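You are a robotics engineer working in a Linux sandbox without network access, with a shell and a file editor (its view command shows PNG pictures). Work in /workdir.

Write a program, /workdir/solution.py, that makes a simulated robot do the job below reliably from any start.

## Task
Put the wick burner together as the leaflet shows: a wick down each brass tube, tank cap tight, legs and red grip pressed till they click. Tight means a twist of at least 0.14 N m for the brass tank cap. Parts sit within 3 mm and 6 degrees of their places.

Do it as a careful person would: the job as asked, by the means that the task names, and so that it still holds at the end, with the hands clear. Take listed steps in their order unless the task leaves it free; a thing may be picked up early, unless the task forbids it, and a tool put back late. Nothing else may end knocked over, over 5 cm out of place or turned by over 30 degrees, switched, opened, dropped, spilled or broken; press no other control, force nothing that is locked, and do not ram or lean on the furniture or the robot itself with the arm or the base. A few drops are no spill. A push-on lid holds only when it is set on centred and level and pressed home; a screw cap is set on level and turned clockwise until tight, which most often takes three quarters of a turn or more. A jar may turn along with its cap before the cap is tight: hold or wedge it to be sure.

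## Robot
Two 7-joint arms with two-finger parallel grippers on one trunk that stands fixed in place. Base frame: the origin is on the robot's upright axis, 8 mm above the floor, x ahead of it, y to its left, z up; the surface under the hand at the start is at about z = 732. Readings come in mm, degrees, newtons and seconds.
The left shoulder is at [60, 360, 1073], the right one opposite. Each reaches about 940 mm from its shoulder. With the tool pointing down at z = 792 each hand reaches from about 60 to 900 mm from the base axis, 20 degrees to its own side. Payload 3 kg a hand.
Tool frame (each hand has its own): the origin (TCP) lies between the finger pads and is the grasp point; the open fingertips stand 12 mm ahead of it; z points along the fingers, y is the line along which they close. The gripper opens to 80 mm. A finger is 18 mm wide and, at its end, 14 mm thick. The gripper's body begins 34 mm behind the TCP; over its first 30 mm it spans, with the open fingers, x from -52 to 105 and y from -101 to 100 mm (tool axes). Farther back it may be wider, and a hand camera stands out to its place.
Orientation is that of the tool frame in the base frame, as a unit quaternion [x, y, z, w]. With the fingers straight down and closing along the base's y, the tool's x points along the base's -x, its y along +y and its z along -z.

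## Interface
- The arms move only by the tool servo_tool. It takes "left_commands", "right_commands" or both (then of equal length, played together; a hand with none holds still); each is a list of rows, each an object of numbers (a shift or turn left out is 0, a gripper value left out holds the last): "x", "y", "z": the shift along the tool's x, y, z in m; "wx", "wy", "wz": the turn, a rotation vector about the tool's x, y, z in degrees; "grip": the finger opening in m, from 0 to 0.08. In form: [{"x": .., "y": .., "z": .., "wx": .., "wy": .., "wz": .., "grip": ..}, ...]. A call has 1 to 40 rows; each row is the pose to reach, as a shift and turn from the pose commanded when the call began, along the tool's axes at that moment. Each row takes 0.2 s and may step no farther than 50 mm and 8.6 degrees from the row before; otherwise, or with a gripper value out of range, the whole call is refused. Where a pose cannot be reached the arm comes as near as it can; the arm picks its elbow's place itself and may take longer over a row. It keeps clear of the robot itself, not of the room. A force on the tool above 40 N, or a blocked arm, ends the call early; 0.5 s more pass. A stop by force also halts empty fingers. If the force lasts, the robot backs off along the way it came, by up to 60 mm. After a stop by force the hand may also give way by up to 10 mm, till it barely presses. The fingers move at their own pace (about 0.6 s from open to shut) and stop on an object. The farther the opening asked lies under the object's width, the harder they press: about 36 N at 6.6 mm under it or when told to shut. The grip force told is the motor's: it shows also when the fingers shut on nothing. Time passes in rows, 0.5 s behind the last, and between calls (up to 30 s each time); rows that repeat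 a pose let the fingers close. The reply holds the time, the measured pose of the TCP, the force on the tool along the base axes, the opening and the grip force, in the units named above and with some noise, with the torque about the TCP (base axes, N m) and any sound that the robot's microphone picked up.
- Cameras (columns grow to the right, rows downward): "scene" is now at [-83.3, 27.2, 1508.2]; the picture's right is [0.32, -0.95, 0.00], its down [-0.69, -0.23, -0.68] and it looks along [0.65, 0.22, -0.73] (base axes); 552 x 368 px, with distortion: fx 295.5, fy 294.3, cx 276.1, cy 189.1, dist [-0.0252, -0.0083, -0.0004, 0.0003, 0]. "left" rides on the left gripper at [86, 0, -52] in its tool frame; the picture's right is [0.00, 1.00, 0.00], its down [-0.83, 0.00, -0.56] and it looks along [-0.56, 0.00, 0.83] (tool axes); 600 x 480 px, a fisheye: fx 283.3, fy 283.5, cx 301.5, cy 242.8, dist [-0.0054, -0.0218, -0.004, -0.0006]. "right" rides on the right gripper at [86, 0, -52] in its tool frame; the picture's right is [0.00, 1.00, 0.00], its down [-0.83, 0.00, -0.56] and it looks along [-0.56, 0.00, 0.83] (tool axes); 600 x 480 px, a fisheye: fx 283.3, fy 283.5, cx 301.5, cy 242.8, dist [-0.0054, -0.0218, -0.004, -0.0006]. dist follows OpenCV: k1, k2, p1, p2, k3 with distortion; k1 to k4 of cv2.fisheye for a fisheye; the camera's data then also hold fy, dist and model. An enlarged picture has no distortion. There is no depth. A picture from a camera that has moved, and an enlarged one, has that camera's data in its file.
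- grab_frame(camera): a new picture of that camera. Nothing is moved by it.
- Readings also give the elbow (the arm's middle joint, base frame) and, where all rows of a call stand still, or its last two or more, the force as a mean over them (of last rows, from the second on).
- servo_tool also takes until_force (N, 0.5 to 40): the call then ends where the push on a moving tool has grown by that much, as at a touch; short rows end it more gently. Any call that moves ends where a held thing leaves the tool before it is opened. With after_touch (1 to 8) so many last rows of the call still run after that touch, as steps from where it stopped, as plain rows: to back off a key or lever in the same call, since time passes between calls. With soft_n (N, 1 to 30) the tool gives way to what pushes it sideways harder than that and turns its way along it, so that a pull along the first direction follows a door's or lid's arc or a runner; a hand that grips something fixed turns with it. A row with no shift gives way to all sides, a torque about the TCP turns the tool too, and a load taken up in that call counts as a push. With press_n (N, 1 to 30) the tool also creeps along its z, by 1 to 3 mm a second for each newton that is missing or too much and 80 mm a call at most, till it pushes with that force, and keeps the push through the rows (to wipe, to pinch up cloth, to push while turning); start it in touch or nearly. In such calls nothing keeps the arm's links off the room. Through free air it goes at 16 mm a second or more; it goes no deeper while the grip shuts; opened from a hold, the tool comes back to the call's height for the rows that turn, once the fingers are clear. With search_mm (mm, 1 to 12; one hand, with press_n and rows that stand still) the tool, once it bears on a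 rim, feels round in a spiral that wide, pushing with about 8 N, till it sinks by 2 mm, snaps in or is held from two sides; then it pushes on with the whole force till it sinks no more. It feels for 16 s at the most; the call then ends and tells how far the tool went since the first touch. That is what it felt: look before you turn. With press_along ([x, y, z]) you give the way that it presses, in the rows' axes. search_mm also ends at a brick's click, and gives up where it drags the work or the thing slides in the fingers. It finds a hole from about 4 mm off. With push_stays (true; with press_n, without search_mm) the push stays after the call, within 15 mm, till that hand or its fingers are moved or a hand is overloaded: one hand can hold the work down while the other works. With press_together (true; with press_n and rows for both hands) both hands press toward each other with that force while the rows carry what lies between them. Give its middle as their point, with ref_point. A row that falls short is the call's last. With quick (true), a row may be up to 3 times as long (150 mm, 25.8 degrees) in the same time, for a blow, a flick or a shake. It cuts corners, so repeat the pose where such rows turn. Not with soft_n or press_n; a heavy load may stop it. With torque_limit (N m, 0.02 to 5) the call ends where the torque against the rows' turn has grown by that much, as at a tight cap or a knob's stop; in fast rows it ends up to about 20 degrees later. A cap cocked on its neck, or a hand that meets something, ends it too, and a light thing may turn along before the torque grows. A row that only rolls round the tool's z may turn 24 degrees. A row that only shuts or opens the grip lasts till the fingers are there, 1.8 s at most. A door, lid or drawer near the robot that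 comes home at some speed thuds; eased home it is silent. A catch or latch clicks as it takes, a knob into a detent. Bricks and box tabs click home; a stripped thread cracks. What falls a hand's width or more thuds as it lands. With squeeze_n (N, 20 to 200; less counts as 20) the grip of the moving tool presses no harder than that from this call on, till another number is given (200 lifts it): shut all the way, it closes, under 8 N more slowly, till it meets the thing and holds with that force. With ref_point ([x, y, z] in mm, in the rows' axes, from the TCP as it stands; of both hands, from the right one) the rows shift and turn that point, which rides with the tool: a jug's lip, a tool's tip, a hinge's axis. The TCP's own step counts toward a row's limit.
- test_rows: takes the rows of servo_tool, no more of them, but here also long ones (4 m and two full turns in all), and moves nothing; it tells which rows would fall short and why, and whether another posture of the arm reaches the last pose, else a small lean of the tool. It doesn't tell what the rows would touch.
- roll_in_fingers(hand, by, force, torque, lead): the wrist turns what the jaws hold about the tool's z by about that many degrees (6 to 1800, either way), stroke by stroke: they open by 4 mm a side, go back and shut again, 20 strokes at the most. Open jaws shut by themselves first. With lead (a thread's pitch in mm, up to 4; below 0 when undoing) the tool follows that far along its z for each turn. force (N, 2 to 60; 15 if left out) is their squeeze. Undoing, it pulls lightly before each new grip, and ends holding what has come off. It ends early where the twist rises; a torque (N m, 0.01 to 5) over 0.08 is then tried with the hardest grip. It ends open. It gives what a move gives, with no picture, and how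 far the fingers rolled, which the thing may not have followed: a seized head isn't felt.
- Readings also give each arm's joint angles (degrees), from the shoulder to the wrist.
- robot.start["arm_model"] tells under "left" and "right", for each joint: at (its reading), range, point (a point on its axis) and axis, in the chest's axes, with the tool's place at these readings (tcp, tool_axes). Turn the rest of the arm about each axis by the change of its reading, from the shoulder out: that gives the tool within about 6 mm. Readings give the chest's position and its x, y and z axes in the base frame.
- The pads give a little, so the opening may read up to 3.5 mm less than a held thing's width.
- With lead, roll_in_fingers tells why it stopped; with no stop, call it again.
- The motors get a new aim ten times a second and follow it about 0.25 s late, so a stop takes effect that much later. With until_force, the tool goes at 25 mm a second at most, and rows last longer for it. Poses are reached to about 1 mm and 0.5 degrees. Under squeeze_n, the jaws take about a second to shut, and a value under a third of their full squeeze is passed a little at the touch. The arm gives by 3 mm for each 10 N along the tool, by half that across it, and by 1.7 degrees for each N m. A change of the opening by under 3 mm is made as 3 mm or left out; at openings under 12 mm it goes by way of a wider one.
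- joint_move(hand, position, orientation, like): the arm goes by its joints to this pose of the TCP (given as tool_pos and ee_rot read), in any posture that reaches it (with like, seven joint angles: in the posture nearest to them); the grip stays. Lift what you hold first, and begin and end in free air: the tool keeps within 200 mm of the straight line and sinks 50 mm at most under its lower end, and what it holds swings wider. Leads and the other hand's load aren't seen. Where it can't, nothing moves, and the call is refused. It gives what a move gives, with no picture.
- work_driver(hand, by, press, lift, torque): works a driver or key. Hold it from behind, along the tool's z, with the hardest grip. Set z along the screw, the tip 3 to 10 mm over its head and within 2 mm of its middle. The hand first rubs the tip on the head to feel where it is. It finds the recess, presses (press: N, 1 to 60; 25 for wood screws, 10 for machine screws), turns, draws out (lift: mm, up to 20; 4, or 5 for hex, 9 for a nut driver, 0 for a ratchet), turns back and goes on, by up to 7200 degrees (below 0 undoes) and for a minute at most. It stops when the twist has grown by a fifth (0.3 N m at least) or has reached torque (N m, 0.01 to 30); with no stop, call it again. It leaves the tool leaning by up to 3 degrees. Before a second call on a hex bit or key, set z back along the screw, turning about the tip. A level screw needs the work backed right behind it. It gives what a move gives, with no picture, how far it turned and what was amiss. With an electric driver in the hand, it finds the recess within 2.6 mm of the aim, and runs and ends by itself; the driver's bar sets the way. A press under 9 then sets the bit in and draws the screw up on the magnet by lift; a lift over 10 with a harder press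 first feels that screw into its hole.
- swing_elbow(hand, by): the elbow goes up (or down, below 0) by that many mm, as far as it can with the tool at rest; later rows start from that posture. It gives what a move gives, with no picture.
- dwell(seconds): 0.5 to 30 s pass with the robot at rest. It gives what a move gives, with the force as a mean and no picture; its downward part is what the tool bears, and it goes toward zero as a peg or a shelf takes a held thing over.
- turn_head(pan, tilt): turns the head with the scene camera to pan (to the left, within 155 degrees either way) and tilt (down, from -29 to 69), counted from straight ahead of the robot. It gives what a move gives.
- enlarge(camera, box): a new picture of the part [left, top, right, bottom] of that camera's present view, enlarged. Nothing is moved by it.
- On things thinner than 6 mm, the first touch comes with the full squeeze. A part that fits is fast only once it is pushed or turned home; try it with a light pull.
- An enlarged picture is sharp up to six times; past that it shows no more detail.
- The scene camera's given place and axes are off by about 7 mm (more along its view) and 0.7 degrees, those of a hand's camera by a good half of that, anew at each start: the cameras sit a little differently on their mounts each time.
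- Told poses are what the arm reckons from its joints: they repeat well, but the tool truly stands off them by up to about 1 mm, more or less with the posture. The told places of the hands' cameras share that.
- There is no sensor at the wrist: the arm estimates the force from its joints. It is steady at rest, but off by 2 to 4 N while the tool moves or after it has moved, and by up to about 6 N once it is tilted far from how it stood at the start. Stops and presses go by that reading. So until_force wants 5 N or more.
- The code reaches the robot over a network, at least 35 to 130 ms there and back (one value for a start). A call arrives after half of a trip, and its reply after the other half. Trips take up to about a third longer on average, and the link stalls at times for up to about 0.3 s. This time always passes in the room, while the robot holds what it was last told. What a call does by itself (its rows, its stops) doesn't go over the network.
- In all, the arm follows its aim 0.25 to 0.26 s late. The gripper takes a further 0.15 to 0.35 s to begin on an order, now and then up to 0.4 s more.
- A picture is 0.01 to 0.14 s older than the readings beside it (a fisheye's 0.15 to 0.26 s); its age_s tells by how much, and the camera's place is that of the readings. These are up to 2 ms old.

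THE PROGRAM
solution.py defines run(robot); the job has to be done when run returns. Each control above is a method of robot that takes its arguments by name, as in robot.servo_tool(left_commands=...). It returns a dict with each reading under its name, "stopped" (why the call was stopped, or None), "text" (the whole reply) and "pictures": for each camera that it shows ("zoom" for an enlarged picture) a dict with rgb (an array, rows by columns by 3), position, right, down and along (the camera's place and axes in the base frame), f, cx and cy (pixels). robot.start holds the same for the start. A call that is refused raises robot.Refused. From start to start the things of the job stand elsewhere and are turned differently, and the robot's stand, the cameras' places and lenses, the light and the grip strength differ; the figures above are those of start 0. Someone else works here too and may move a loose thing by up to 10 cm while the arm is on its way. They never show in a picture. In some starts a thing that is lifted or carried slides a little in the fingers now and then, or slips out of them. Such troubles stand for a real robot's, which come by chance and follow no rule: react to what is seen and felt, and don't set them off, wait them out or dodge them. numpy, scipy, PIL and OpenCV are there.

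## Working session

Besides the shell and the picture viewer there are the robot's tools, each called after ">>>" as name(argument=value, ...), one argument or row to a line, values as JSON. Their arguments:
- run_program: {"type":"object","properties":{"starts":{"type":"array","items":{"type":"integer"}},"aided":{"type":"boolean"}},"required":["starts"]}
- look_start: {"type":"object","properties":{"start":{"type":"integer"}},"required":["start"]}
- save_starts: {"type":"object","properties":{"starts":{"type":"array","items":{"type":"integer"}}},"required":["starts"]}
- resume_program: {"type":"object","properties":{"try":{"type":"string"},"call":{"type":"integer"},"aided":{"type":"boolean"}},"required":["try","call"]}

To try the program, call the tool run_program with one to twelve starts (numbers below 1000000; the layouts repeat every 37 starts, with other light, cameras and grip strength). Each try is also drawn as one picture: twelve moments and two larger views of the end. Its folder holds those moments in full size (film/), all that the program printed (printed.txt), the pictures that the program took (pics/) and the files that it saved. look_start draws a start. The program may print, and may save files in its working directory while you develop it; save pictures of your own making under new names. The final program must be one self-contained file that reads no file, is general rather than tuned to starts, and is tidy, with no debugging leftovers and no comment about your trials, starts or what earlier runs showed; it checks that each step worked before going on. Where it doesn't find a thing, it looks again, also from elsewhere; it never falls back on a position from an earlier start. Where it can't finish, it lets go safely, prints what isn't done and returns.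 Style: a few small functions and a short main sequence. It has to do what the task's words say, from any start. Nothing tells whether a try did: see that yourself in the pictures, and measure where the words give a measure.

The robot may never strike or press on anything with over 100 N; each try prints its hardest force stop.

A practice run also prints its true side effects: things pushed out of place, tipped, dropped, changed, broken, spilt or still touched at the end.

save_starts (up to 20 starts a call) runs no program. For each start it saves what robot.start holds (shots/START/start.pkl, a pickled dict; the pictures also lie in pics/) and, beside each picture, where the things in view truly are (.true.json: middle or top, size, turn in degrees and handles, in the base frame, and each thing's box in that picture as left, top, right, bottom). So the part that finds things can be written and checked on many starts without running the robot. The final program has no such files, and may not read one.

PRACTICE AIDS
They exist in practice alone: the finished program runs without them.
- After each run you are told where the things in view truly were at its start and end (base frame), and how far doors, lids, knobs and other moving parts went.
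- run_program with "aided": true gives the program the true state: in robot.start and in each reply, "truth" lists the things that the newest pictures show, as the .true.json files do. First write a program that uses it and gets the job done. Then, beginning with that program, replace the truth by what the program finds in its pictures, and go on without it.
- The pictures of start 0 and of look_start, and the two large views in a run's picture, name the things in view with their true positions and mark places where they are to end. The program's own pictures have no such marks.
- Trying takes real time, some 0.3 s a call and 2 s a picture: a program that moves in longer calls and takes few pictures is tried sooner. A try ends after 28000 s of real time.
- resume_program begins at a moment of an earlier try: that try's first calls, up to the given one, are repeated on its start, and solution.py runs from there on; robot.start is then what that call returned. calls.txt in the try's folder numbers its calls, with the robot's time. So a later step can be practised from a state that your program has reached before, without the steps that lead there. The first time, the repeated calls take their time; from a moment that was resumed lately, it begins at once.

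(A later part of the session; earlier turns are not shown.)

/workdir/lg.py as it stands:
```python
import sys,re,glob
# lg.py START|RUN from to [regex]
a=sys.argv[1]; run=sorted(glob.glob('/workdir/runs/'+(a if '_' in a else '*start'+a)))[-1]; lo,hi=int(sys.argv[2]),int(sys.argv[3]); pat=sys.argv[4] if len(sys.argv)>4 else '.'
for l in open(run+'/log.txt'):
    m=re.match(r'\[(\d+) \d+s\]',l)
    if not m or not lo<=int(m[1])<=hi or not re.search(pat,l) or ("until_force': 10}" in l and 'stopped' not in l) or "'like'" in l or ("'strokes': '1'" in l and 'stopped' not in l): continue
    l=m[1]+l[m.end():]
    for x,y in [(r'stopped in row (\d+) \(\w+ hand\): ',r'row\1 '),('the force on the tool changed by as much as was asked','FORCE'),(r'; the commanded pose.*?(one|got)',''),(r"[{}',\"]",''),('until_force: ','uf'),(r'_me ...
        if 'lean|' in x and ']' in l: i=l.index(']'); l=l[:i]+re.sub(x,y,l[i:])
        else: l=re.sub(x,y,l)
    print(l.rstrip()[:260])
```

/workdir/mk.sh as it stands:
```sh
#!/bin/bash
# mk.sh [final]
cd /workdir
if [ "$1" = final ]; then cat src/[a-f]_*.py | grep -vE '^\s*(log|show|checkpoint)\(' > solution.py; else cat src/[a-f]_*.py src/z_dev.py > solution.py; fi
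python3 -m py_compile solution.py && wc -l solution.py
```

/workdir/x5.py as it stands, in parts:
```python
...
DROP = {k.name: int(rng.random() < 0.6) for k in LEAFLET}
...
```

>>> run_program(
  starts=[0,3,7,10,12,15,18,25,30,35],
  aided=true,
)

```text
start 0: the program ran to its end; ended at 1274 s after 545 calls; force stops 0; side effects: none; picture: runs/036_start0/film.png
truly, at the start (base frame, mm): wick burner tank middle [593.0, 255.0, 776.0], turned -50.0 degrees; cotton wick middle [282.0, 533.0, 767.0], turned 37.0 degrees; cotton wick middle [306.0, 552.0, 767.0], turned 37.0 degrees; cotton wick middle [329.0, 570.0, 767.0], turned 37.0 degrees; cotton wick middle [353.0, 588.0, 767.0], turned 37.0 degrees; cotton wick middle [377.0, 606.0, 767.0], turned 37.0 degrees; cotton wick middle [401.0, 624.0, 767.0], turned 37.0 degrees; cotton wick middle [425.0, 643.0, 767.0], turned 37.0 degrees; cotton wick middle [449.0, 661.0, 767.0], turned 37.0 degrees; small pierced sleeve middle [754.0, -27.0, 774.0], turned -143.0 degrees; large pierced sleeve middle [794.0, 117.0, 774.0], turned -143.0 degrees; burner jacket middle [894.0, -9.0, 786.0], turned -153.0 degrees; flame spreader middle [704.0, 29.0, 755.0], turned -143.0 degrees; pan ring middle [462.0, 496.0, 754.0], turned -65.0 degrees; burner leg middle [796.0, -140.0, 819.0], turned -143.0 degrees; burner leg middle [835.0, -110.0, 819.0], turned -143.0 degrees
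truly, at the end (base frame, mm): wick burner tank middle [593.0, 255.0, 776.0], turned -51.0 degrees; cotton wick middle [282.0, 533.0, 767.0], turned 37.0 degrees; cotton wick middle [305.0, 552.0, 767.0], turned 37.0 degrees; cotton wick middle [329.0, 570.0, 767.0], turned 37.0 degrees; cotton wick middle [353.0, 588.0, 767.0], turned 37.0 degrees; cotton wick middle [377.0, 606.0, 767.0], turned 37.0 degrees; cotton wick middle [401.0, 624.0, 767.0], turned 37.0 degrees; cotton wick middle [630.0, 235.0, 805.0], turned -40.0 degrees; cotton wick middle [449.0, 661.0, 767.0], turned 37.0 degrees; small pierced sleeve middle [594.0, 255.0, 844.0], turned -133.0 degrees; large pierced sleeve middle [593.0, 256.0, 844.0], turned -139.0 degrees; burner jacket middle [594.0, 256.0, 856.0], turned 166.0 degrees; flame spreader middle [594.0, 255.0, 882.0], turned -162.0 degrees; pan ring middle [596.0, 247.0, 920.0], turned -170.0 degrees; burner leg middle [499.0, 290.0, 850.0], turned -105.0 degrees; burner leg middle [610.0, 157.0, 850.0], turned -104.0 degrees
The burner is assembled.

start 3: the program ran to its end; ended at 1554 s after 647 calls; force stops 0; side effects: none; picture: runs/036_start3/film.png
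truly, at the start (base frame, mm): wick burner tank middle [721.0, -9.0, 775.0], turned -94.0 degrees; cotton wick middle [561.0, 410.0, 766.0], turned 2.0 degrees; cotton wick middle [591.0, 411.0, 766.0], turned 2.0 degrees; cotton wick middle [621.0, 412.0, 766.0], turned 2.0 degrees; cotton wick middle [651.0, 414.0, 766.0], turned 2.0 degrees; cotton wick middle [681.0, 415.0, 766.0], turned 2.0 degrees; cotton wick middle [711.0, 416.0, 766.0], turned 2.0 degrees; cotton wick middle [741.0, 417.0, 766.0], turned 2.0 degrees; cotton wick middle [770.0, 419.0, 766.0], turned 2.0 degrees; small pierced sleeve middle [627.0, -320.0, 773.0], turned -178.0 degrees; large pierced sleeve middle [743.0, -225.0, 773.0], turned -178.0 degrees; burner jacket middle [748.0, -375.0, 785.0], turned -178.0 degrees; flame spreader middle [619.0, -245.0, 755.0], turned -178.0 degrees; pan ring middle [664.0, 276.0, 753.0], turned 1.0 degrees; burner leg middle [597.0, -437.0, 819.0], turned -178.0 degrees; burner leg middle [647.0, -434.0, 819.0], turned -178.0 degrees
truly, at the end (base frame, mm): wick burner tank middle [722.0, -9.0, 775.0], turned -93.0 degrees; cotton wick middle [561.0, 410.0, 766.0], turned 2.0 degrees; cotton wick middle [591.0, 411.0, 766.0], turned 2.0 degrees; cotton wick middle [737.0, -49.0, 804.0], turned -27.0 degrees; cotton wick middle [651.0, 414.0, 766.0], turned 2.0 degrees; cotton wick middle [681.0, 415.0, 766.0], turned 2.0 degrees; cotton wick middle [711.0, 416.0, 766.0], turned 2.0 degrees; cotton wick middle [741.0, 417.0, 766.0], turned 2.0 degrees; cotton wick middle [771.0, 419.0, 766.0], turned 2.0 degrees; small pierced sleeve middle [722.0, -9.0, 843.0], turned -116.0 degrees; large pierced sleeve middle [723.0, -10.0, 843.0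], turned -149.0 degrees; burner jacket middle [723.0, -10.0, 855.0], turned -151.0 degrees; flame spreader middle [723.0, -9.0, 882.0], turned -126.0 degrees; pan ring middle [732.0, -11.0, 919.0], turned -93.0 degrees; burner leg middle [822.0, -15.0, 850.0], turned -139.0 degrees; burner leg middle [677.0, 80.0, 850.0], turned -133.0 degrees
The burner is assembled.

start 7: the program ran to its end; ended at 1384 s after 603 calls; force stops 0; side effects: none; picture: runs/036_start7/film.png
truly, at the start (base frame, mm): wick burner tank middle [645.0, -5.0, 789.0], turned -93.0 degrees; cotton wick middle [602.0, 432.0, 780.0], turned -5.0 degrees; cotton wick middle [632.0, 430.0, 780.0], turned -5.0 degrees; cotton wick middle [662.0, 427.0, 780.0], turned -5.0 degrees; cotton wick middle [692.0, 424.0, 780.0], turned -5.0 degrees; cotton wick middle [722.0, 422.0, 780.0], turned -5.0 degrees; cotton wick middle [752.0, 419.0, 780.0], turned -5.0 degrees; cotton wick middle [782.0, 417.0, 780.0], turned -5.0 degrees; cotton wick middle [812.0, 414.0, 780.0], turned -5.0 degrees; small pierced sleeve middle [493.0, -337.0, 783.0], turned -112.0 degrees; large pierced sleeve middle [701.0, -221.0, 787.0], turned 175.0 degrees; burner jacket middle [715.0, -386.0, 799.0], turned 8.0 degrees; flame spreader middle [575.0, -225.0, 768.0], turned 175.0 degrees; pan ring middle [708.0, 243.0, 767.0], turned -89.0 degrees; burner leg middle [529.0, -411.0, 832.0], turned 175.0 degrees; burner leg middle [578.0, -416.0, 832.0], turned 175.0 degrees
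truly, at the end (base frame, mm): wick burner tank middle [645.0, -5.0, 789.0], turned -93.0 degrees; cotton wick middle [659.0, -45.0, 818.0], turned -84.0 degrees; cotton wick middle [632.0, 430.0, 780.0], turned -5.0 degrees; cotton wick middle [662.0, 427.0, 780.0], turned -5.0 degrees; cotton wick middle [692.0, 425.0, 780.0], turned -5.0 degrees; cotton wick middle [722.0, 422.0, 780.0], turned -5.0 degrees; cotton wick middle [752.0, 419.0, 780.0], turned -5.0 degrees; cotton wick middle [782.0, 417.0, 780.0], turned -5.0 degrees; cotton wick middle [812.0, 414.0, 780.0], turned -5.0 degrees; small pierced sleeve middle [645.0, -6.0, 857.0], turned -79.0 degrees; large pierced sleeve middle [645.0, -5.0, 857.0], turned 180.0 degrees; burner jacket middle [645.0, -6.0, 869.0], turned 39.0 degrees; flame spreader middle [645.0, -5.0, 895.0], turned -169.0 degrees; pan ring middle [641.0, -14.0, 933.0], turned 147.0 degrees; burner leg middle [601.0, 84.0, 863.0], turned -175.0 degrees; burner leg middle [590.0, -89.0, 863.0], turned -146.0 degrees
The burner is assembled.

start 10: the program ran to its end; ended at 1555 s after 635 calls; force stops 0; side effects: stove ring was dropped, not set down; stove leg2 was dropped, not set down; stove spreader was dropped, not set down; picture: runs/036_start10/film.png
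truly, at the start (base frame, mm): wick burner tank middle [729.0, -301.0, 785.0], turned -92.0 degrees; cotton wick middle [573.0, 119.0, 776.0], turned -1.0 degrees; cotton wick middle [603.0, 119.0, 776.0], turned -1.0 degrees; cotton wick middle [633.0, 119.0, 776.0], turned -1.0 degrees; cotton wick middle [663.0, 118.0, 776.0], turned -1.0 degrees; cotton wick middle [693.0, 118.0, 776.0], turned -1.0 degrees; cotton wick middle [723.0, 118.0, 776.0], turned -1.0 degrees; cotton wick middle [753.0, 117.0, 776.0], turned -1.0 degrees; cotton wick middle [783.0, 117.0, 776.0], turned -1.0 degrees; small pierced sleeve middle [600.0, -613.0, 783.0], turned 179.0 degrees; large pierced sleeve middle [721.0, -524.0, 783.0], turned 179.0 degrees; burner jacket middle [717.0, -674.0, 795.0], turned 179.0 degrees; flame spreader middle [596.0, -538.0, 765.0], turned 179.0 degrees; pan ring middle [676.0, -48.0, 763.0], turned 179.0 degrees; burner leg middle [564.0, -728.0, 829.0], turned 179.0 degrees; burner leg middle [614.0, -728.0, 829.0], turned 179.0 degrees
truly, at the end (base frame, mm): wick burner tank middle [730.0, -301.0, 785.0], turned -92.0 degrees; cotton wick middle [745.0, -341.0, 814.0], turned -42.0 degrees; cotton wick middle [603.0, 119.0, 776.0], turned -1.0 degrees; cotton wick middle [633.0, 119.0, 776.0], turned -1.0 degrees; cotton wick middle [663.0, 118.0, 776.0], turned -1.0 degrees; cotton wick middle [693.0, 118.0, 776.0], turned -1.0 degrees; cotton wick middle [723.0, 118.0, 776.0], turned -1.0 degrees; cotton wick middle [753.0, 117.0, 776.0], turned -1.0 degrees; cotton wick middle [783.0, 117.0, 776.0], turned -1.0 degrees; small pierced sleeve middle [730.0, -301.0, 853.0], turned -113.0 degrees; large pierced sleeve middle [731.0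, -301.0, 853.0], turned 180.0 degrees; burner jacket middle [731.0, -300.0, 865.0], turned -165.0 degrees; flame spreader middle [731.0, -301.0, 892.0], turned 177.0 degrees; pan ring middle [740.0, -301.0, 929.0], turned -92.0 degrees; burner leg middle [830.0, -305.0, 860.0], turned -94.0 degrees; burner leg middle [684.0, -212.0, 860.0], turned 179.0 degrees
The burner is assembled.

start 12: the program ran to its end; ended at 1099 s after 389 calls; force stops 0; side effects: stove inner on the floor; picture: runs/036_start12/film.png
truly, at the start (base frame, mm): wick burner tank middle [722.0, -124.0, 790.0], turned -83.0 degrees; cotton wick middle [515.0, 277.0, 781.0], turned 4.0 degrees; cotton wick middle [545.0, 279.0, 781.0], turned 4.0 degrees; cotton wick middle [575.0, 281.0, 781.0], turned 4.0 degrees; cotton wick middle [605.0, 283.0, 781.0], turned 4.0 degrees; cotton wick middle [635.0, 286.0, 781.0], turned 4.0 degrees; cotton wick middle [665.0, 288.0, 781.0], turned 4.0 degrees; cotton wick middle [695.0, 290.0, 781.0], turned 4.0 degrees; cotton wick middle [725.0, 292.0, 781.0], turned 4.0 degrees; small pierced sleeve middle [590.0, -478.0, 785.0], turned -176.0 degrees; large pierced sleeve middle [762.0, -351.0, 788.0], turned -172.0 degrees; burner jacket middle [782.0, -500.0, 800.0], turned -172.0 degrees; flame spreader middle [615.0, -386.0, 769.0], turned 29.0 degrees; pan ring middle [675.0, 121.0, 768.0], turned -85.0 degrees; burner leg middle [639.0, -577.0, 833.0], turned -172.0 degrees; burner leg middle [688.0, -569.0, 833.0], turned -172.0 degrees
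truly, at the end (base frame, mm): wick burner tank middle [723.0, -125.0, 790.0], turned -83.0 degrees; cotton wick middle [743.0, -163.0, 819.0], turned -25.0 degrees; cotton wick middle [545.0, 279.0, 781.0], turned 4.0 degrees; cotton wick middle [575.0, 281.0, 781.0], turned 4.0 degrees; cotton wick middle [605.0, 283.0, 781.0], turned 4.0 degrees; cotton wick middle [635.0, 286.0, 781.0], turned 4.0 degrees; cotton wick middle [665.0, 288.0, 781.0], turned 4.0 degrees; cotton wick middle [695.0, 290.0, 781.0], turned 4.0 degrees; cotton wick middle [725.0, 292.0, 781.0], turned 4.0 degrees; small pierced sleeve middle [513.0, -513.0, 36.0], turned 33.0 degrees; large pierced sleeve middle [762.0, -351.0, 788.0], turned -172.0 degrees; burner jacket middle [782.0, -500.0, 800.0], turned -172.0 degrees; flame spreader middle [615.0, -386.0, 769.0], turned 29.0 degrees; pan ring middle [675.0, 121.0, 768.0], turned -85.0 degrees; burner leg middle [639.0, -577.0, 833.0], turned -172.0 degrees; burner leg middle [688.0, -569.0, 833.0], turned -172.0 degrees
387 GAVE UP small sleeve: the job takes too long
Stopped: the job takes too long. Not done: small sleeve, flame spreader, large sleeve, jacket, leg, pan ring.

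start 15: the program ran to its end; ended at 1507 s after 643 calls; force stops 0; side effects: none; picture: runs/036_start15/film.png
truly, at the start (base frame, mm): wick burner tank middle [621.0, -225.0, 793.0], turned -174.0 degrees; cotton wick middle [539.0, 200.0, 784.0], turned 3.0 degrees; cotton wick middle [569.0, 201.0, 784.0], turned 3.0 degrees; cotton wick middle [599.0, 203.0, 784.0], turned 3.0 degrees; cotton wick middle [629.0, 204.0, 784.0], turned 3.0 degrees; cotton wick middle [659.0, 205.0, 784.0], turned 3.0 degrees; cotton wick middle [689.0, 207.0, 784.0], turned 3.0 degrees; cotton wick middle [719.0, 208.0, 784.0], turned 3.0 degrees; cotton wick middle [749.0, 209.0, 784.0], turned 3.0 degrees; small pierced sleeve middle [533.0, -586.0, 787.0], turned -74.0 degrees; large pierced sleeve middle [723.0, -434.0, 791.0], turned -177.0 degrees; burner jacket middle [728.0, -584.0, 803.0], turned -177.0 degrees; flame spreader middle [599.0, -455.0, 773.0], turned -177.0 degrees; pan ring middle [628.0, 54.0, 771.0], turned -14.0 degrees; burner leg middle [577.0, -646.0, 837.0], turned -177.0 degrees; burner leg middle [627.0, -644.0, 837.0], turned -177.0 degrees
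truly, at the end (base frame, mm): wick burner tank middle [622.0, -225.0, 793.0], turned -174.0 degrees; cotton wick middle [583.0, -245.0, 822.0], turned -14.0 degrees; cotton wick middle [569.0, 201.0, 784.0], turned 3.0 degrees; cotton wick middle [599.0, 203.0, 784.0], turned 3.0 degrees; cotton wick middle [629.0, 204.0, 784.0], turned 3.0 degrees; cotton wick middle [659.0, 205.0, 784.0], turned 3.0 degrees; cotton wick middle [689.0, 207.0, 784.0], turned 3.0 degrees; cotton wick middle [719.0, 208.0, 784.0], turned 3.0 degrees; cotton wick middle [749.0, 209.0, 784.0], turned 3.0 degrees; small pierced sleeve middle [621.0, -225.0, 861.0], turned -42.0 degrees; large pierced sleeve middle [622.0, -224.0, 861.0], turned -159.0 degrees; burner jacket middle [621.0, -225.0, 873.0], turned -149.0 degrees; flame spreader middle [622.0, -224.0, 900.0], turned -176.0 degrees; pan ring middle [629.0, -218.0, 937.0], turned -54.0 degrees; burner leg middle [530.0, -184.0, 868.0], turned -95.0 degrees; burner leg middle [633.0, -324.0, 868.0], turned -140.0 degrees
The burner is assembled.

start 18: the program ran to its end; ended at 1468 s after 645 calls; force stops 1, the hardest at 40 N; side effects: none; picture: runs/036_start18/film.png
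truly, at the start (base frame, mm): wick burner tank middle [646.0, -377.0, 792.0], turned -102.0 degrees; cotton wick middle [592.0, 62.0, 783.0], turned -6.0 degrees; cotton wick middle [622.0, 59.0, 783.0], turned -6.0 degrees; cotton wick middle [652.0, 56.0, 783.0], turned -6.0 degrees; cotton wick middle [682.0, 53.0, 783.0], turned -6.0 degrees; cotton wick middle [712.0, 50.0, 783.0], turned -6.0 degrees; cotton wick middle [742.0, 47.0, 783.0], turned -6.0 degrees; cotton wick middle [772.0, 44.0, 783.0], turned -6.0 degrees; cotton wick middle [801.0, 41.0, 783.0], turned -6.0 degrees; small pierced sleeve middle [504.0, -648.0, 790.0], turned 169.0 degrees; large pierced sleeve middle [639.0, -582.0, 790.0], turned 169.0 degrees; burner jacket middle [608.0, -729.0, 802.0], turned 169.0 degrees; flame spreader middle [472.0, -564.0, 771.0], turned -7.0 degrees; pan ring middle [712.0, -108.0, 770.0], turned 64.0 degrees; burner leg middle [447.0, -754.0, 835.0], turned 169.0 degrees; burner leg middle [496.0, -763.0, 835.0], turned 169.0 degrees
truly, at the end (base frame, mm): wick burner tank middle [647.0, -377.0, 792.0], turned -102.0 degrees; cotton wick middle [654.0, -419.0, 821.0], turned -38.0 degrees; cotton wick middle [622.0, 59.0, 783.0], turned -6.0 degrees; cotton wick middle [652.0, 56.0, 783.0], turned -6.0 degrees; cotton wick middle [682.0, 53.0, 783.0], turned -6.0 degrees; cotton wick middle [712.0, 50.0, 783.0], turned -6.0 degrees; cotton wick middle [742.0, 47.0, 783.0], turned -6.0 degrees; cotton wick middle [772.0, 44.0, 783.0], turned -6.0 degrees; cotton wick middle [801.0, 41.0, 783.0], turned -6.0 degrees; small pierced sleeve middle [647.0, -377.0, 860.0], turned -166.0 degrees; large pierced sleeve middle [648.0, -377.0, 860.0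], turned -151.0 degrees; burner jacket middle [647.0, -377.0, 872.0], turned -161.0 degrees; flame spreader middle [648.0, -378.0, 898.0], turned 20.0 degrees; pan ring middle [641.0, -384.0, 936.0], turned 139.0 degrees; burner leg middle [745.0, -398.0, 867.0], turned -106.0 degrees; burner leg middle [616.0, -282.0, 867.0], turned 169.0 degrees
The burner is assembled.

start 25: the program ran to its end; ended at 1388 s after 610 calls; force stops 0; side effects: none; picture: runs/036_start25/film.png
truly, at the start (base frame, mm): wick burner tank middle [711.0, 9.0, 780.0], turned -94.0 degrees; cotton wick middle [574.0, 434.0, 771.0], turned -2.0 degrees; cotton wick middle [604.0, 434.0, 771.0], turned -2.0 degrees; cotton wick middle [634.0, 433.0, 771.0], turned -2.0 degrees; cotton wick middle [664.0, 432.0, 771.0], turned -2.0 degrees; cotton wick middle [694.0, 431.0, 771.0], turned -2.0 degrees; cotton wick middle [724.0, 430.0, 771.0], turned -2.0 degrees; cotton wick middle [754.0, 429.0, 771.0], turned -2.0 degrees; cotton wick middle [784.0, 428.0, 771.0], turned -2.0 degrees; small pierced sleeve middle [586.0, -298.0, 778.0], turned 178.0 degrees; large pierced sleeve middle [709.0, -212.0, 778.0], turned 178.0 degrees; burner jacket middle [702.0, -362.0, 790.0], turned 178.0 degrees; flame spreader middle [583.0, -223.0, 760.0], turned 178.0 degrees; pan ring middle [674.0, 265.0, 758.0], turned 178.0 degrees; burner leg middle [548.0, -412.0, 824.0], turned 178.0 degrees; burner leg middle [597.0, -414.0, 824.0], turned 178.0 degrees
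truly, at the end (base frame, mm): wick burner tank middle [710.0, 9.0, 780.0], turned -94.0 degrees; cotton wick middle [574.0, 434.0, 771.0], turned -2.0 degrees; cotton wick middle [604.0, 433.0, 771.0], turned -2.0 degrees; cotton wick middle [725.0, -32.0, 809.0], turned -24.0 degrees; cotton wick middle [664.0, 432.0, 771.0], turned -2.0 degrees; cotton wick middle [694.0, 431.0, 771.0], turned -2.0 degrees; cotton wick middle [724.0, 430.0, 771.0], turned -2.0 degrees; cotton wick middle [754.0, 429.0, 771.0], turned -2.0 degrees; cotton wick middle [784.0, 428.0, 771.0], turned -2.0 degrees; small pierced sleeve middle [711.0, 10.0, 848.0], turned -101.0 degrees; large pierced sleeve middle [711.0, 10.0, 848.0], turned -153.0 degrees; burner jacket middle [709.0, 10.0, 860.0], turned -125.0 degrees; flame spreader middle [712.0, 10.0, 887.0], turned -137.0 degrees; pan ring middle [706.0, 1.0, 924.0], turned 146.0 degrees; burner leg middle [667.0, 99.0, 855.0], turned -104.0 degrees; burner leg middle [654.0, -73.0, 855.0], turned -143.0 degrees
The burner is assembled.

start 30: the program ran to its end; ended at 1407 s after 605 calls; force stops 0; side effects: stove ring was dropped, not set down; stove jacket was dropped, not set down; stove outer was dropped, not set down; picture: runs/036_start30/film.png
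truly, at the start (base frame, mm): wick burner tank middle [731.0, -234.0, 793.0], turned -170.0 degrees; cotton wick middle [533.0, 177.0, 784.0], turned 8.0 degrees; cotton wick middle [562.0, 181.0, 784.0], turned 8.0 degrees; cotton wick middle [592.0, 185.0, 784.0], turned 8.0 degrees; cotton wick middle [622.0, 189.0, 784.0], turned 8.0 degrees; cotton wick middle [652.0, 193.0, 784.0], turned 8.0 degrees; cotton wick middle [681.0, 198.0, 784.0], turned 8.0 degrees; cotton wick middle [711.0, 202.0, 784.0], turned 8.0 degrees; cotton wick middle [741.0, 206.0, 784.0], turned 8.0 degrees; small pierced sleeve middle [679.0, -544.0, 791.0], turned -171.0 degrees; large pierced sleeve middle [784.0, -436.0, 791.0], turned -171.0 degrees; burner jacket middle [833.0, -582.0, 803.0], turned 14.0 degrees; flame spreader middle [663.0, -470.0, 772.0], turned -171.0 degrees; pan ring middle [709.0, 48.0, 771.0], turned 6.0 degrees; burner leg middle [662.0, -663.0, 836.0], turned -171.0 degrees; burner leg middle [712.0, -655.0, 836.0], turned -171.0 degrees
truly, at the end (base frame, mm): wick burner tank middle [731.0, -233.0, 793.0], turned -170.0 degrees; cotton wick middle [694.0, -257.0, 822.0], turned -13.0 degrees; cotton wick middle [563.0, 181.0, 784.0], turned 8.0 degrees; cotton wick middle [592.0, 185.0, 784.0], turned 8.0 degrees; cotton wick middle [622.0, 189.0, 784.0], turned 8.0 degrees; cotton wick middle [652.0, 193.0, 784.0], turned 8.0 degrees; cotton wick middle [681.0, 197.0, 784.0], turned 8.0 degrees; cotton wick middle [711.0, 202.0, 784.0], turned 8.0 degrees; cotton wick middle [741.0, 206.0, 784.0], turned 8.0 degrees; small pierced sleeve middle [730.0, -234.0, 861.0], turned -116.0 degrees; large pierced sleeve middle [730.0, -234.0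, 861.0], turned -132.0 degrees; burner jacket middle [730.0, -232.0, 873.0], turned 26.0 degrees; flame spreader middle [732.0, -233.0, 899.0], turned -146.0 degrees; pan ring middle [737.0, -227.0, 937.0], turned -50.0 degrees; burner leg middle [807.0, -168.0, 867.0], turned -153.0 degrees; burner leg middle [749.0, -332.0, 867.0], turned -148.0 degrees
The burner is assembled.

start 35: the program ran to its end; ended at 1341 s after 591 calls; force stops 0; side effects: stove inner was dropped, not set down; stove jacket was dropped, not set down; stove ring was dropped, not set down; stove outer was dropped, not set down; picture: runs/036_start35/film.png
truly, at the start (base frame, mm): wick burner tank middle [721.0, -233.0, 775.0], turned -87.0 degrees; cotton wick middle [550.0, 185.0, 766.0], turned 5.0 degrees; cotton wick middle [580.0, 188.0, 766.0], turned 5.0 degrees; cotton wick middle [610.0, 190.0, 766.0], turned 5.0 degrees; cotton wick middle [639.0, 192.0, 766.0], turned 5.0 degrees; cotton wick middle [669.0, 195.0, 766.0], turned 5.0 degrees; cotton wick middle [699.0, 197.0, 766.0], turned 5.0 degrees; cotton wick middle [729.0, 200.0, 766.0], turned 5.0 degrees; cotton wick middle [759.0, 202.0, 766.0], turned 5.0 degrees; small pierced sleeve middle [597.0, -558.0, 773.0], turned 176.0 degrees; large pierced sleeve middle [761.0, -441.0, 773.0], turned -177.0 degrees; burner jacket middle [768.0, -590.0, 785.0], turned -177.0 degrees; flame spreader middle [637.0, -463.0, 755.0], turned -177.0 degrees; pan ring middle [655.0, 34.0, 753.0], turned -98.0 degrees; burner leg middle [618.0, -655.0, 819.0], turned -177.0 degrees; burner leg middle [668.0, -652.0, 819.0], turned -177.0 degrees
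truly, at the end (base frame, mm): wick burner tank middle [722.0, -233.0, 775.0], turned -87.0 degrees; cotton wick middle [740.0, -272.0, 804.0], turned -32.0 degrees; cotton wick middle [580.0, 188.0, 766.0], turned 5.0 degrees; cotton wick middle [610.0, 190.0, 766.0], turned 5.0 degrees; cotton wick middle [640.0, 192.0, 766.0], turned 5.0 degrees; cotton wick middle [670.0, 195.0, 766.0], turned 5.0 degrees; cotton wick middle [699.0, 197.0, 766.0], turned 5.0 degrees; cotton wick middle [729.0, 200.0, 766.0], turned 5.0 degrees; cotton wick middle [759.0, 202.0, 766.0], turned 5.0 degrees; small pierced sleeve middle [722.0, -234.0, 843.0], turned -131.0 degrees; large pierced sleeve middle [724.0, -233.0, 843.0], turned 176.0 degrees; burner jacket middle [723.0, -233.0, 855.0], turned -144.0 degrees; flame spreader middle [722.0, -234.0, 882.0], turned -133.0 degrees; pan ring middle [718.0, -241.0, 919.0], turned 152.0 degrees; burner leg middle [822.0, -228.0, 850.0], turned -93.0 degrees; burner leg middle [677.0, -322.0, 850.0], turned -114.0 degrees
The burner is assembled.
```

```bash
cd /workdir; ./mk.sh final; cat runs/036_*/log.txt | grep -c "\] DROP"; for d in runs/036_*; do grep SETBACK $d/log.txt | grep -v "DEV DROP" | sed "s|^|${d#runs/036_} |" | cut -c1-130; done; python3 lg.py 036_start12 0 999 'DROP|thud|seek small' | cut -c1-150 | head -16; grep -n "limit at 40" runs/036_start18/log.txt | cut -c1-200
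```

```text
1229 solution.py
76
start12 [162 901s] SETBACK  the red grip is not where it should be
start12 [387 2449s] SETBACK GAVE UP small sleeve: the job takes too long
start15 [427 2051s] SETBACK  the leg is not in the fingers as it should be
start15 [449 2196s] SETBACK  stopped in row 5 (right hand): the held thing left the tool; the commanded pose is now the measured o
start18 [246 1226s] SETBACK  the small sleeve is not where it should be
start30 [138 892s] SETBACK  stopped in row 3 (right hand): the force on the tool changed by as much as was asked; the commanded po
start30 [285 1358s] SETBACK  the large sleeve is not where it should be
48 DROP wick height 55 [516. 277. 756.]
53 SETBACK DEV DROP wick
109 DROP tank cap height 119 [600. -306. 753.]
110 r t281 [597.6 -296.1 887.8] F [-0.3 0.3 -1.1] op 44.5 0.1 heard: thud
114 SETBACK DEV DROP tank cap
193 DROP red grip height 66 [646. -277. 746.]
198 SETBACK DEV DROP red grip
250 DROP small sleeve height 147 [600. -477. 755.]
251 r t574 [585.1 -478.9 956.1] F [1.0 0.0 -1.0] op 73.1 0.1 heard: thud
252 r t575 [584.9 -478.8 975.8] F [0.6 -0.8 -0.9] op 73.1 0.0 heard: thud
255 SETBACK DEV DROP small sleeve
267 seek small sleeve 0.41 [622. -387. 750.] 14 1
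276 seek small sleeve 0.59 [730. -260. 849.] 74 1
281 seek small sleeve 0.57 [732. 16. 767.] 65 1
289 seek small sleeve 0.49 [757. -357. 788.] 89 1
304 seek small sleeve 0.42 [723. -138. 817.] 50 1
347:[554 2628s]    r t1230 {'press_n': 28} [618.2, -283.4, 902.0] F [-0.4, 0.3, 0.1] op 14.0 16.5 {'stopped': 'stopped in row 7 (right hand): the force on the tool passed its limit at 40 N (the readin
```

```bash
cd /workdir; grep -nE "log\(|show\(|checkpoint|DEV|pickle|open\(|truth" solution.py; python3 -m black --version 2>&1 | head -1; python3 -m pyflakes solution.py 2>&1 | head -3; awk 'length>120' solution.py | wc -l; grep -nE '^.{121,}$' src/[a-f]_*.py | grep -vE ':\s*(log|show)\(' | sed 's/^src\///'
```

```text
python3.13: No module named black
python3.13: No module named pyflakes
40
b_vision.py:25:        share, band = np.modf(np.interp((np.arange(count) + 0.5) / count, np.r_[0, area] / area[-1], range(len(area) + 1)))
b_vision.py:80:    return Shape((AXIS, [(inner, 0.8), (bead, 0.8), (wall, 3.3), (wall, 60.1), (bead, 62.6), (inner, 62.6), (inner, 0.9)]))
b_vision.py:86:             [(8.8, 0, -5.75), (8.8, 8, -5.75)], [(-8.8, 0, -5.75), (-8.8, 8, -5.75)], [(-8.8, 0, -5.75), (-8.8, 0, 0.7)],
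b_vision.py:104:        lattice = np.array(list(itertools.product(*[np.linspace(a, b, int((b - a) / spacing) + 2) for a, b in zip(low, high)])))
b_vision.py:148:    edges = cv2.Canny(slope.real.astype(np.int16), slope.imag.astype(np.int16), 2.5 * grain, 4 * grain, L2gradient=True) > 0
b_vision.py:211:            breadth = np.hypot(shape.radius, norm(np.cross(frame[:3, 2], unit(frame[:3, 3] - view.eye))) * shape.height / 2)
b_vision.py:290:            tinted = np.mean([mask[view.pixels(apply(frame, skin) + tile[:, None])] for view, mask in zip(views, masks)], (0, 2))
b_vision.py:293:                merit = Outline(views, shape, frame, count=80).evidence(step / 4, lambda points: points + shifts[:, None])
c_arm.py:35:        for angle, point, axis in zip(joints - self.model["at"], np.array(self.model["point"]), np.array(self.model["axis"])):
c_arm.py:88:        """For tool poses, with the elbow up: the reach to spare, the last joint's angle, and how far the wrist is from flipping."""
c_arm.py:104:        headings = [self.side * self.strain(frame)[1] + bearing(frame[:3, 3] - self.shoulder) for frame in (start, target)]
c_arm.py:106:        if abs(headings[1] - headings[0]) > 130 or min(map(lean, way)) < 142 and norm(turn_of(inv(start) @ target)) > 20:
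c_arm.py:108:            way.insert(1, hand_pose([*(self.shoulder[:2] + middle * min(1, 680 / norm(middle))), clearance + 100], np.mean(headings), 0))
c_arm.py:110:        hang = max(-(points @ between(a, b, share)[2, :3]).min() for a, b in zip(way, way[1:]) for share in np.linspace(0, 1, 7))
d_plan.py:15:    return [Grasp(pose((0, -radius, height), UP * heading), width, 0) for height in heights for heading in (0, 180)[:1 + bool(radius)]]
d_plan.py:39:        holds, tilts = (self.holds + self.spare_holds, range(-180, 180, 5)) if thorough else (self.holds, range(-50, 91, 10))
d_plan.py:40:        return [Grasp(hold.tool @ hand_pose(0 * UP, 0, tilt) @ pose(-bite), hold.width, 6 * (rank >= len(self.holds)) + abs(bite[0]))
d_plan.py:54:    Kind("red grip", GRIP, RED, [LEVER_PIN], 12, across(20, 14), across(20, 7, 18) + lengthwise(GRIP), fastening="click"),
d_plan.py:57:    Kind("large sleeve", LARGE_SLEEVE, SOOTY, [80 * UP], 5, across(3, 53, radius=55.9), across(3, 57, radius=55.9), reversible=True),
d_plan.py:104:        skins = [apply(thing.frame, thing.shape.skin(int(8 * thing.shape.radius * (thing.shape.radius + thing.shape.height))))
d_plan.py:110:        self.layers = np.dstack([cv2.dilate(self.heights, disc) + margin - 1.5 for disc, margin in zip(discs, self.MARGINS)])
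d_plan.py:122:        uneven = cv2.morphologyEx(self.heights, cv2.MORPH_GRADIENT, cv2.getStructuringElement(cv2.MORPH_ELLIPSE, (int(radius),) * 2))
d_plan.py:142:    for boxes, spacing, weights in ((body, 99, [NEVER, 0, 0, 0, 0]), (fingers, 6, [NEVER, 8, 3, 0.5, 0]), (body, 13, [NEVER, 50, 30, 4, 1])):
e_bench.py:10:        self.seats = {kind: [Seat(self.burner, pose(place), kind.entry, kind.drop) for place in kind.places] for kind in LEAFLET}
e_bench.py:20:        return [thing for thing in self.things if norm((points - thing.middle)[..., :2], axis=-1).min() < thing.shape.size + margin]
e_bench.py:29:        tops = [apply(thing.frame, thing.shape.edges[:, :3])[:, 2].max() for thing in things if all(thing is not arm.part for arm in self.arms)]
e_bench.py:72:                cramped = max(0, 20 - spare, 120 - norm((apply(tool, -207 * UP) - arm.shoulder)[:2]) / 2, 20 - 100 * ease)
e_bench.py:94:            yield from candidates([View(picture, camera_pose(picture))], TANK_RIM, BLUISH, [pose(self.floor * UP)], (700, 0), 600, 1)
e_bench.py:103:            heads = candidates(views, head, ANY, [pose((self.floor + up) * UP) for up in (-12, 0, 12)], guess[:3, 3], 90, 4)
e_bench.py:105:            turned = max((axis @ spin(turn) for turn in range(0, 360, 3)), key=lambda frame: agreement(views, posts, frame, [(head, axis)]))
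e_bench.py:131:        for frame in [*guesses, *candidates(views, shape, kind.colour, rests, centre, reach, len(kind.places) + 5 + len(rests) // 15)]:
e_bench.py:133:            frame = fit(views, shape, frame, [2, 2, len(levels), doubt, doubt, max(doubt, 2)], self.around(frame[:3, 3]))
e_bench.py:138:            if outline.support() > max(0.38, 0.2 + overrun(views, shape, frame)) and norm((known - middle)[:, :2], axis=1).min() > 15:
e_bench.py:151:            score, frame = next(self.sightings(views, kind, shape, (0, 15, 30, 60, 90), self.levels(centre), centre, 0, [frame]), (0, frame))
e_bench.py:184:                seen = self.sightings(self.views(centre, radius, slant), kind, kind.shape, tilts, self.levels(centre), centre, radius)
e_bench.py:195:        beside = [thing for part in doubtful for thing in self.near(part.middle, 50) if thing.kind and not thing.kind.holder]
f_job.py:8:    stops = [Seat(burner, inv(burner.frame) @ pose(point) @ rest) for point in relief.clearings(min(shape.size, 35) + 12) for rest in rests]
f_job.py:11:                    if holder.shape is kind.holder and all(norm(holder.frame - part.frame) > 8 for part in bench.parts(kind))]
f_job.py:151:    """Turns the cap in short strokes that keep the hand off the burner's head, until the twist rises thrice in a row."""
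f_job.py:154:    heading = min(outward + 30, outward + 210, key=lambda heading: abs(arm.strain(hand_pose(cap.middle, heading - 30, 0))[1] + 40))
```

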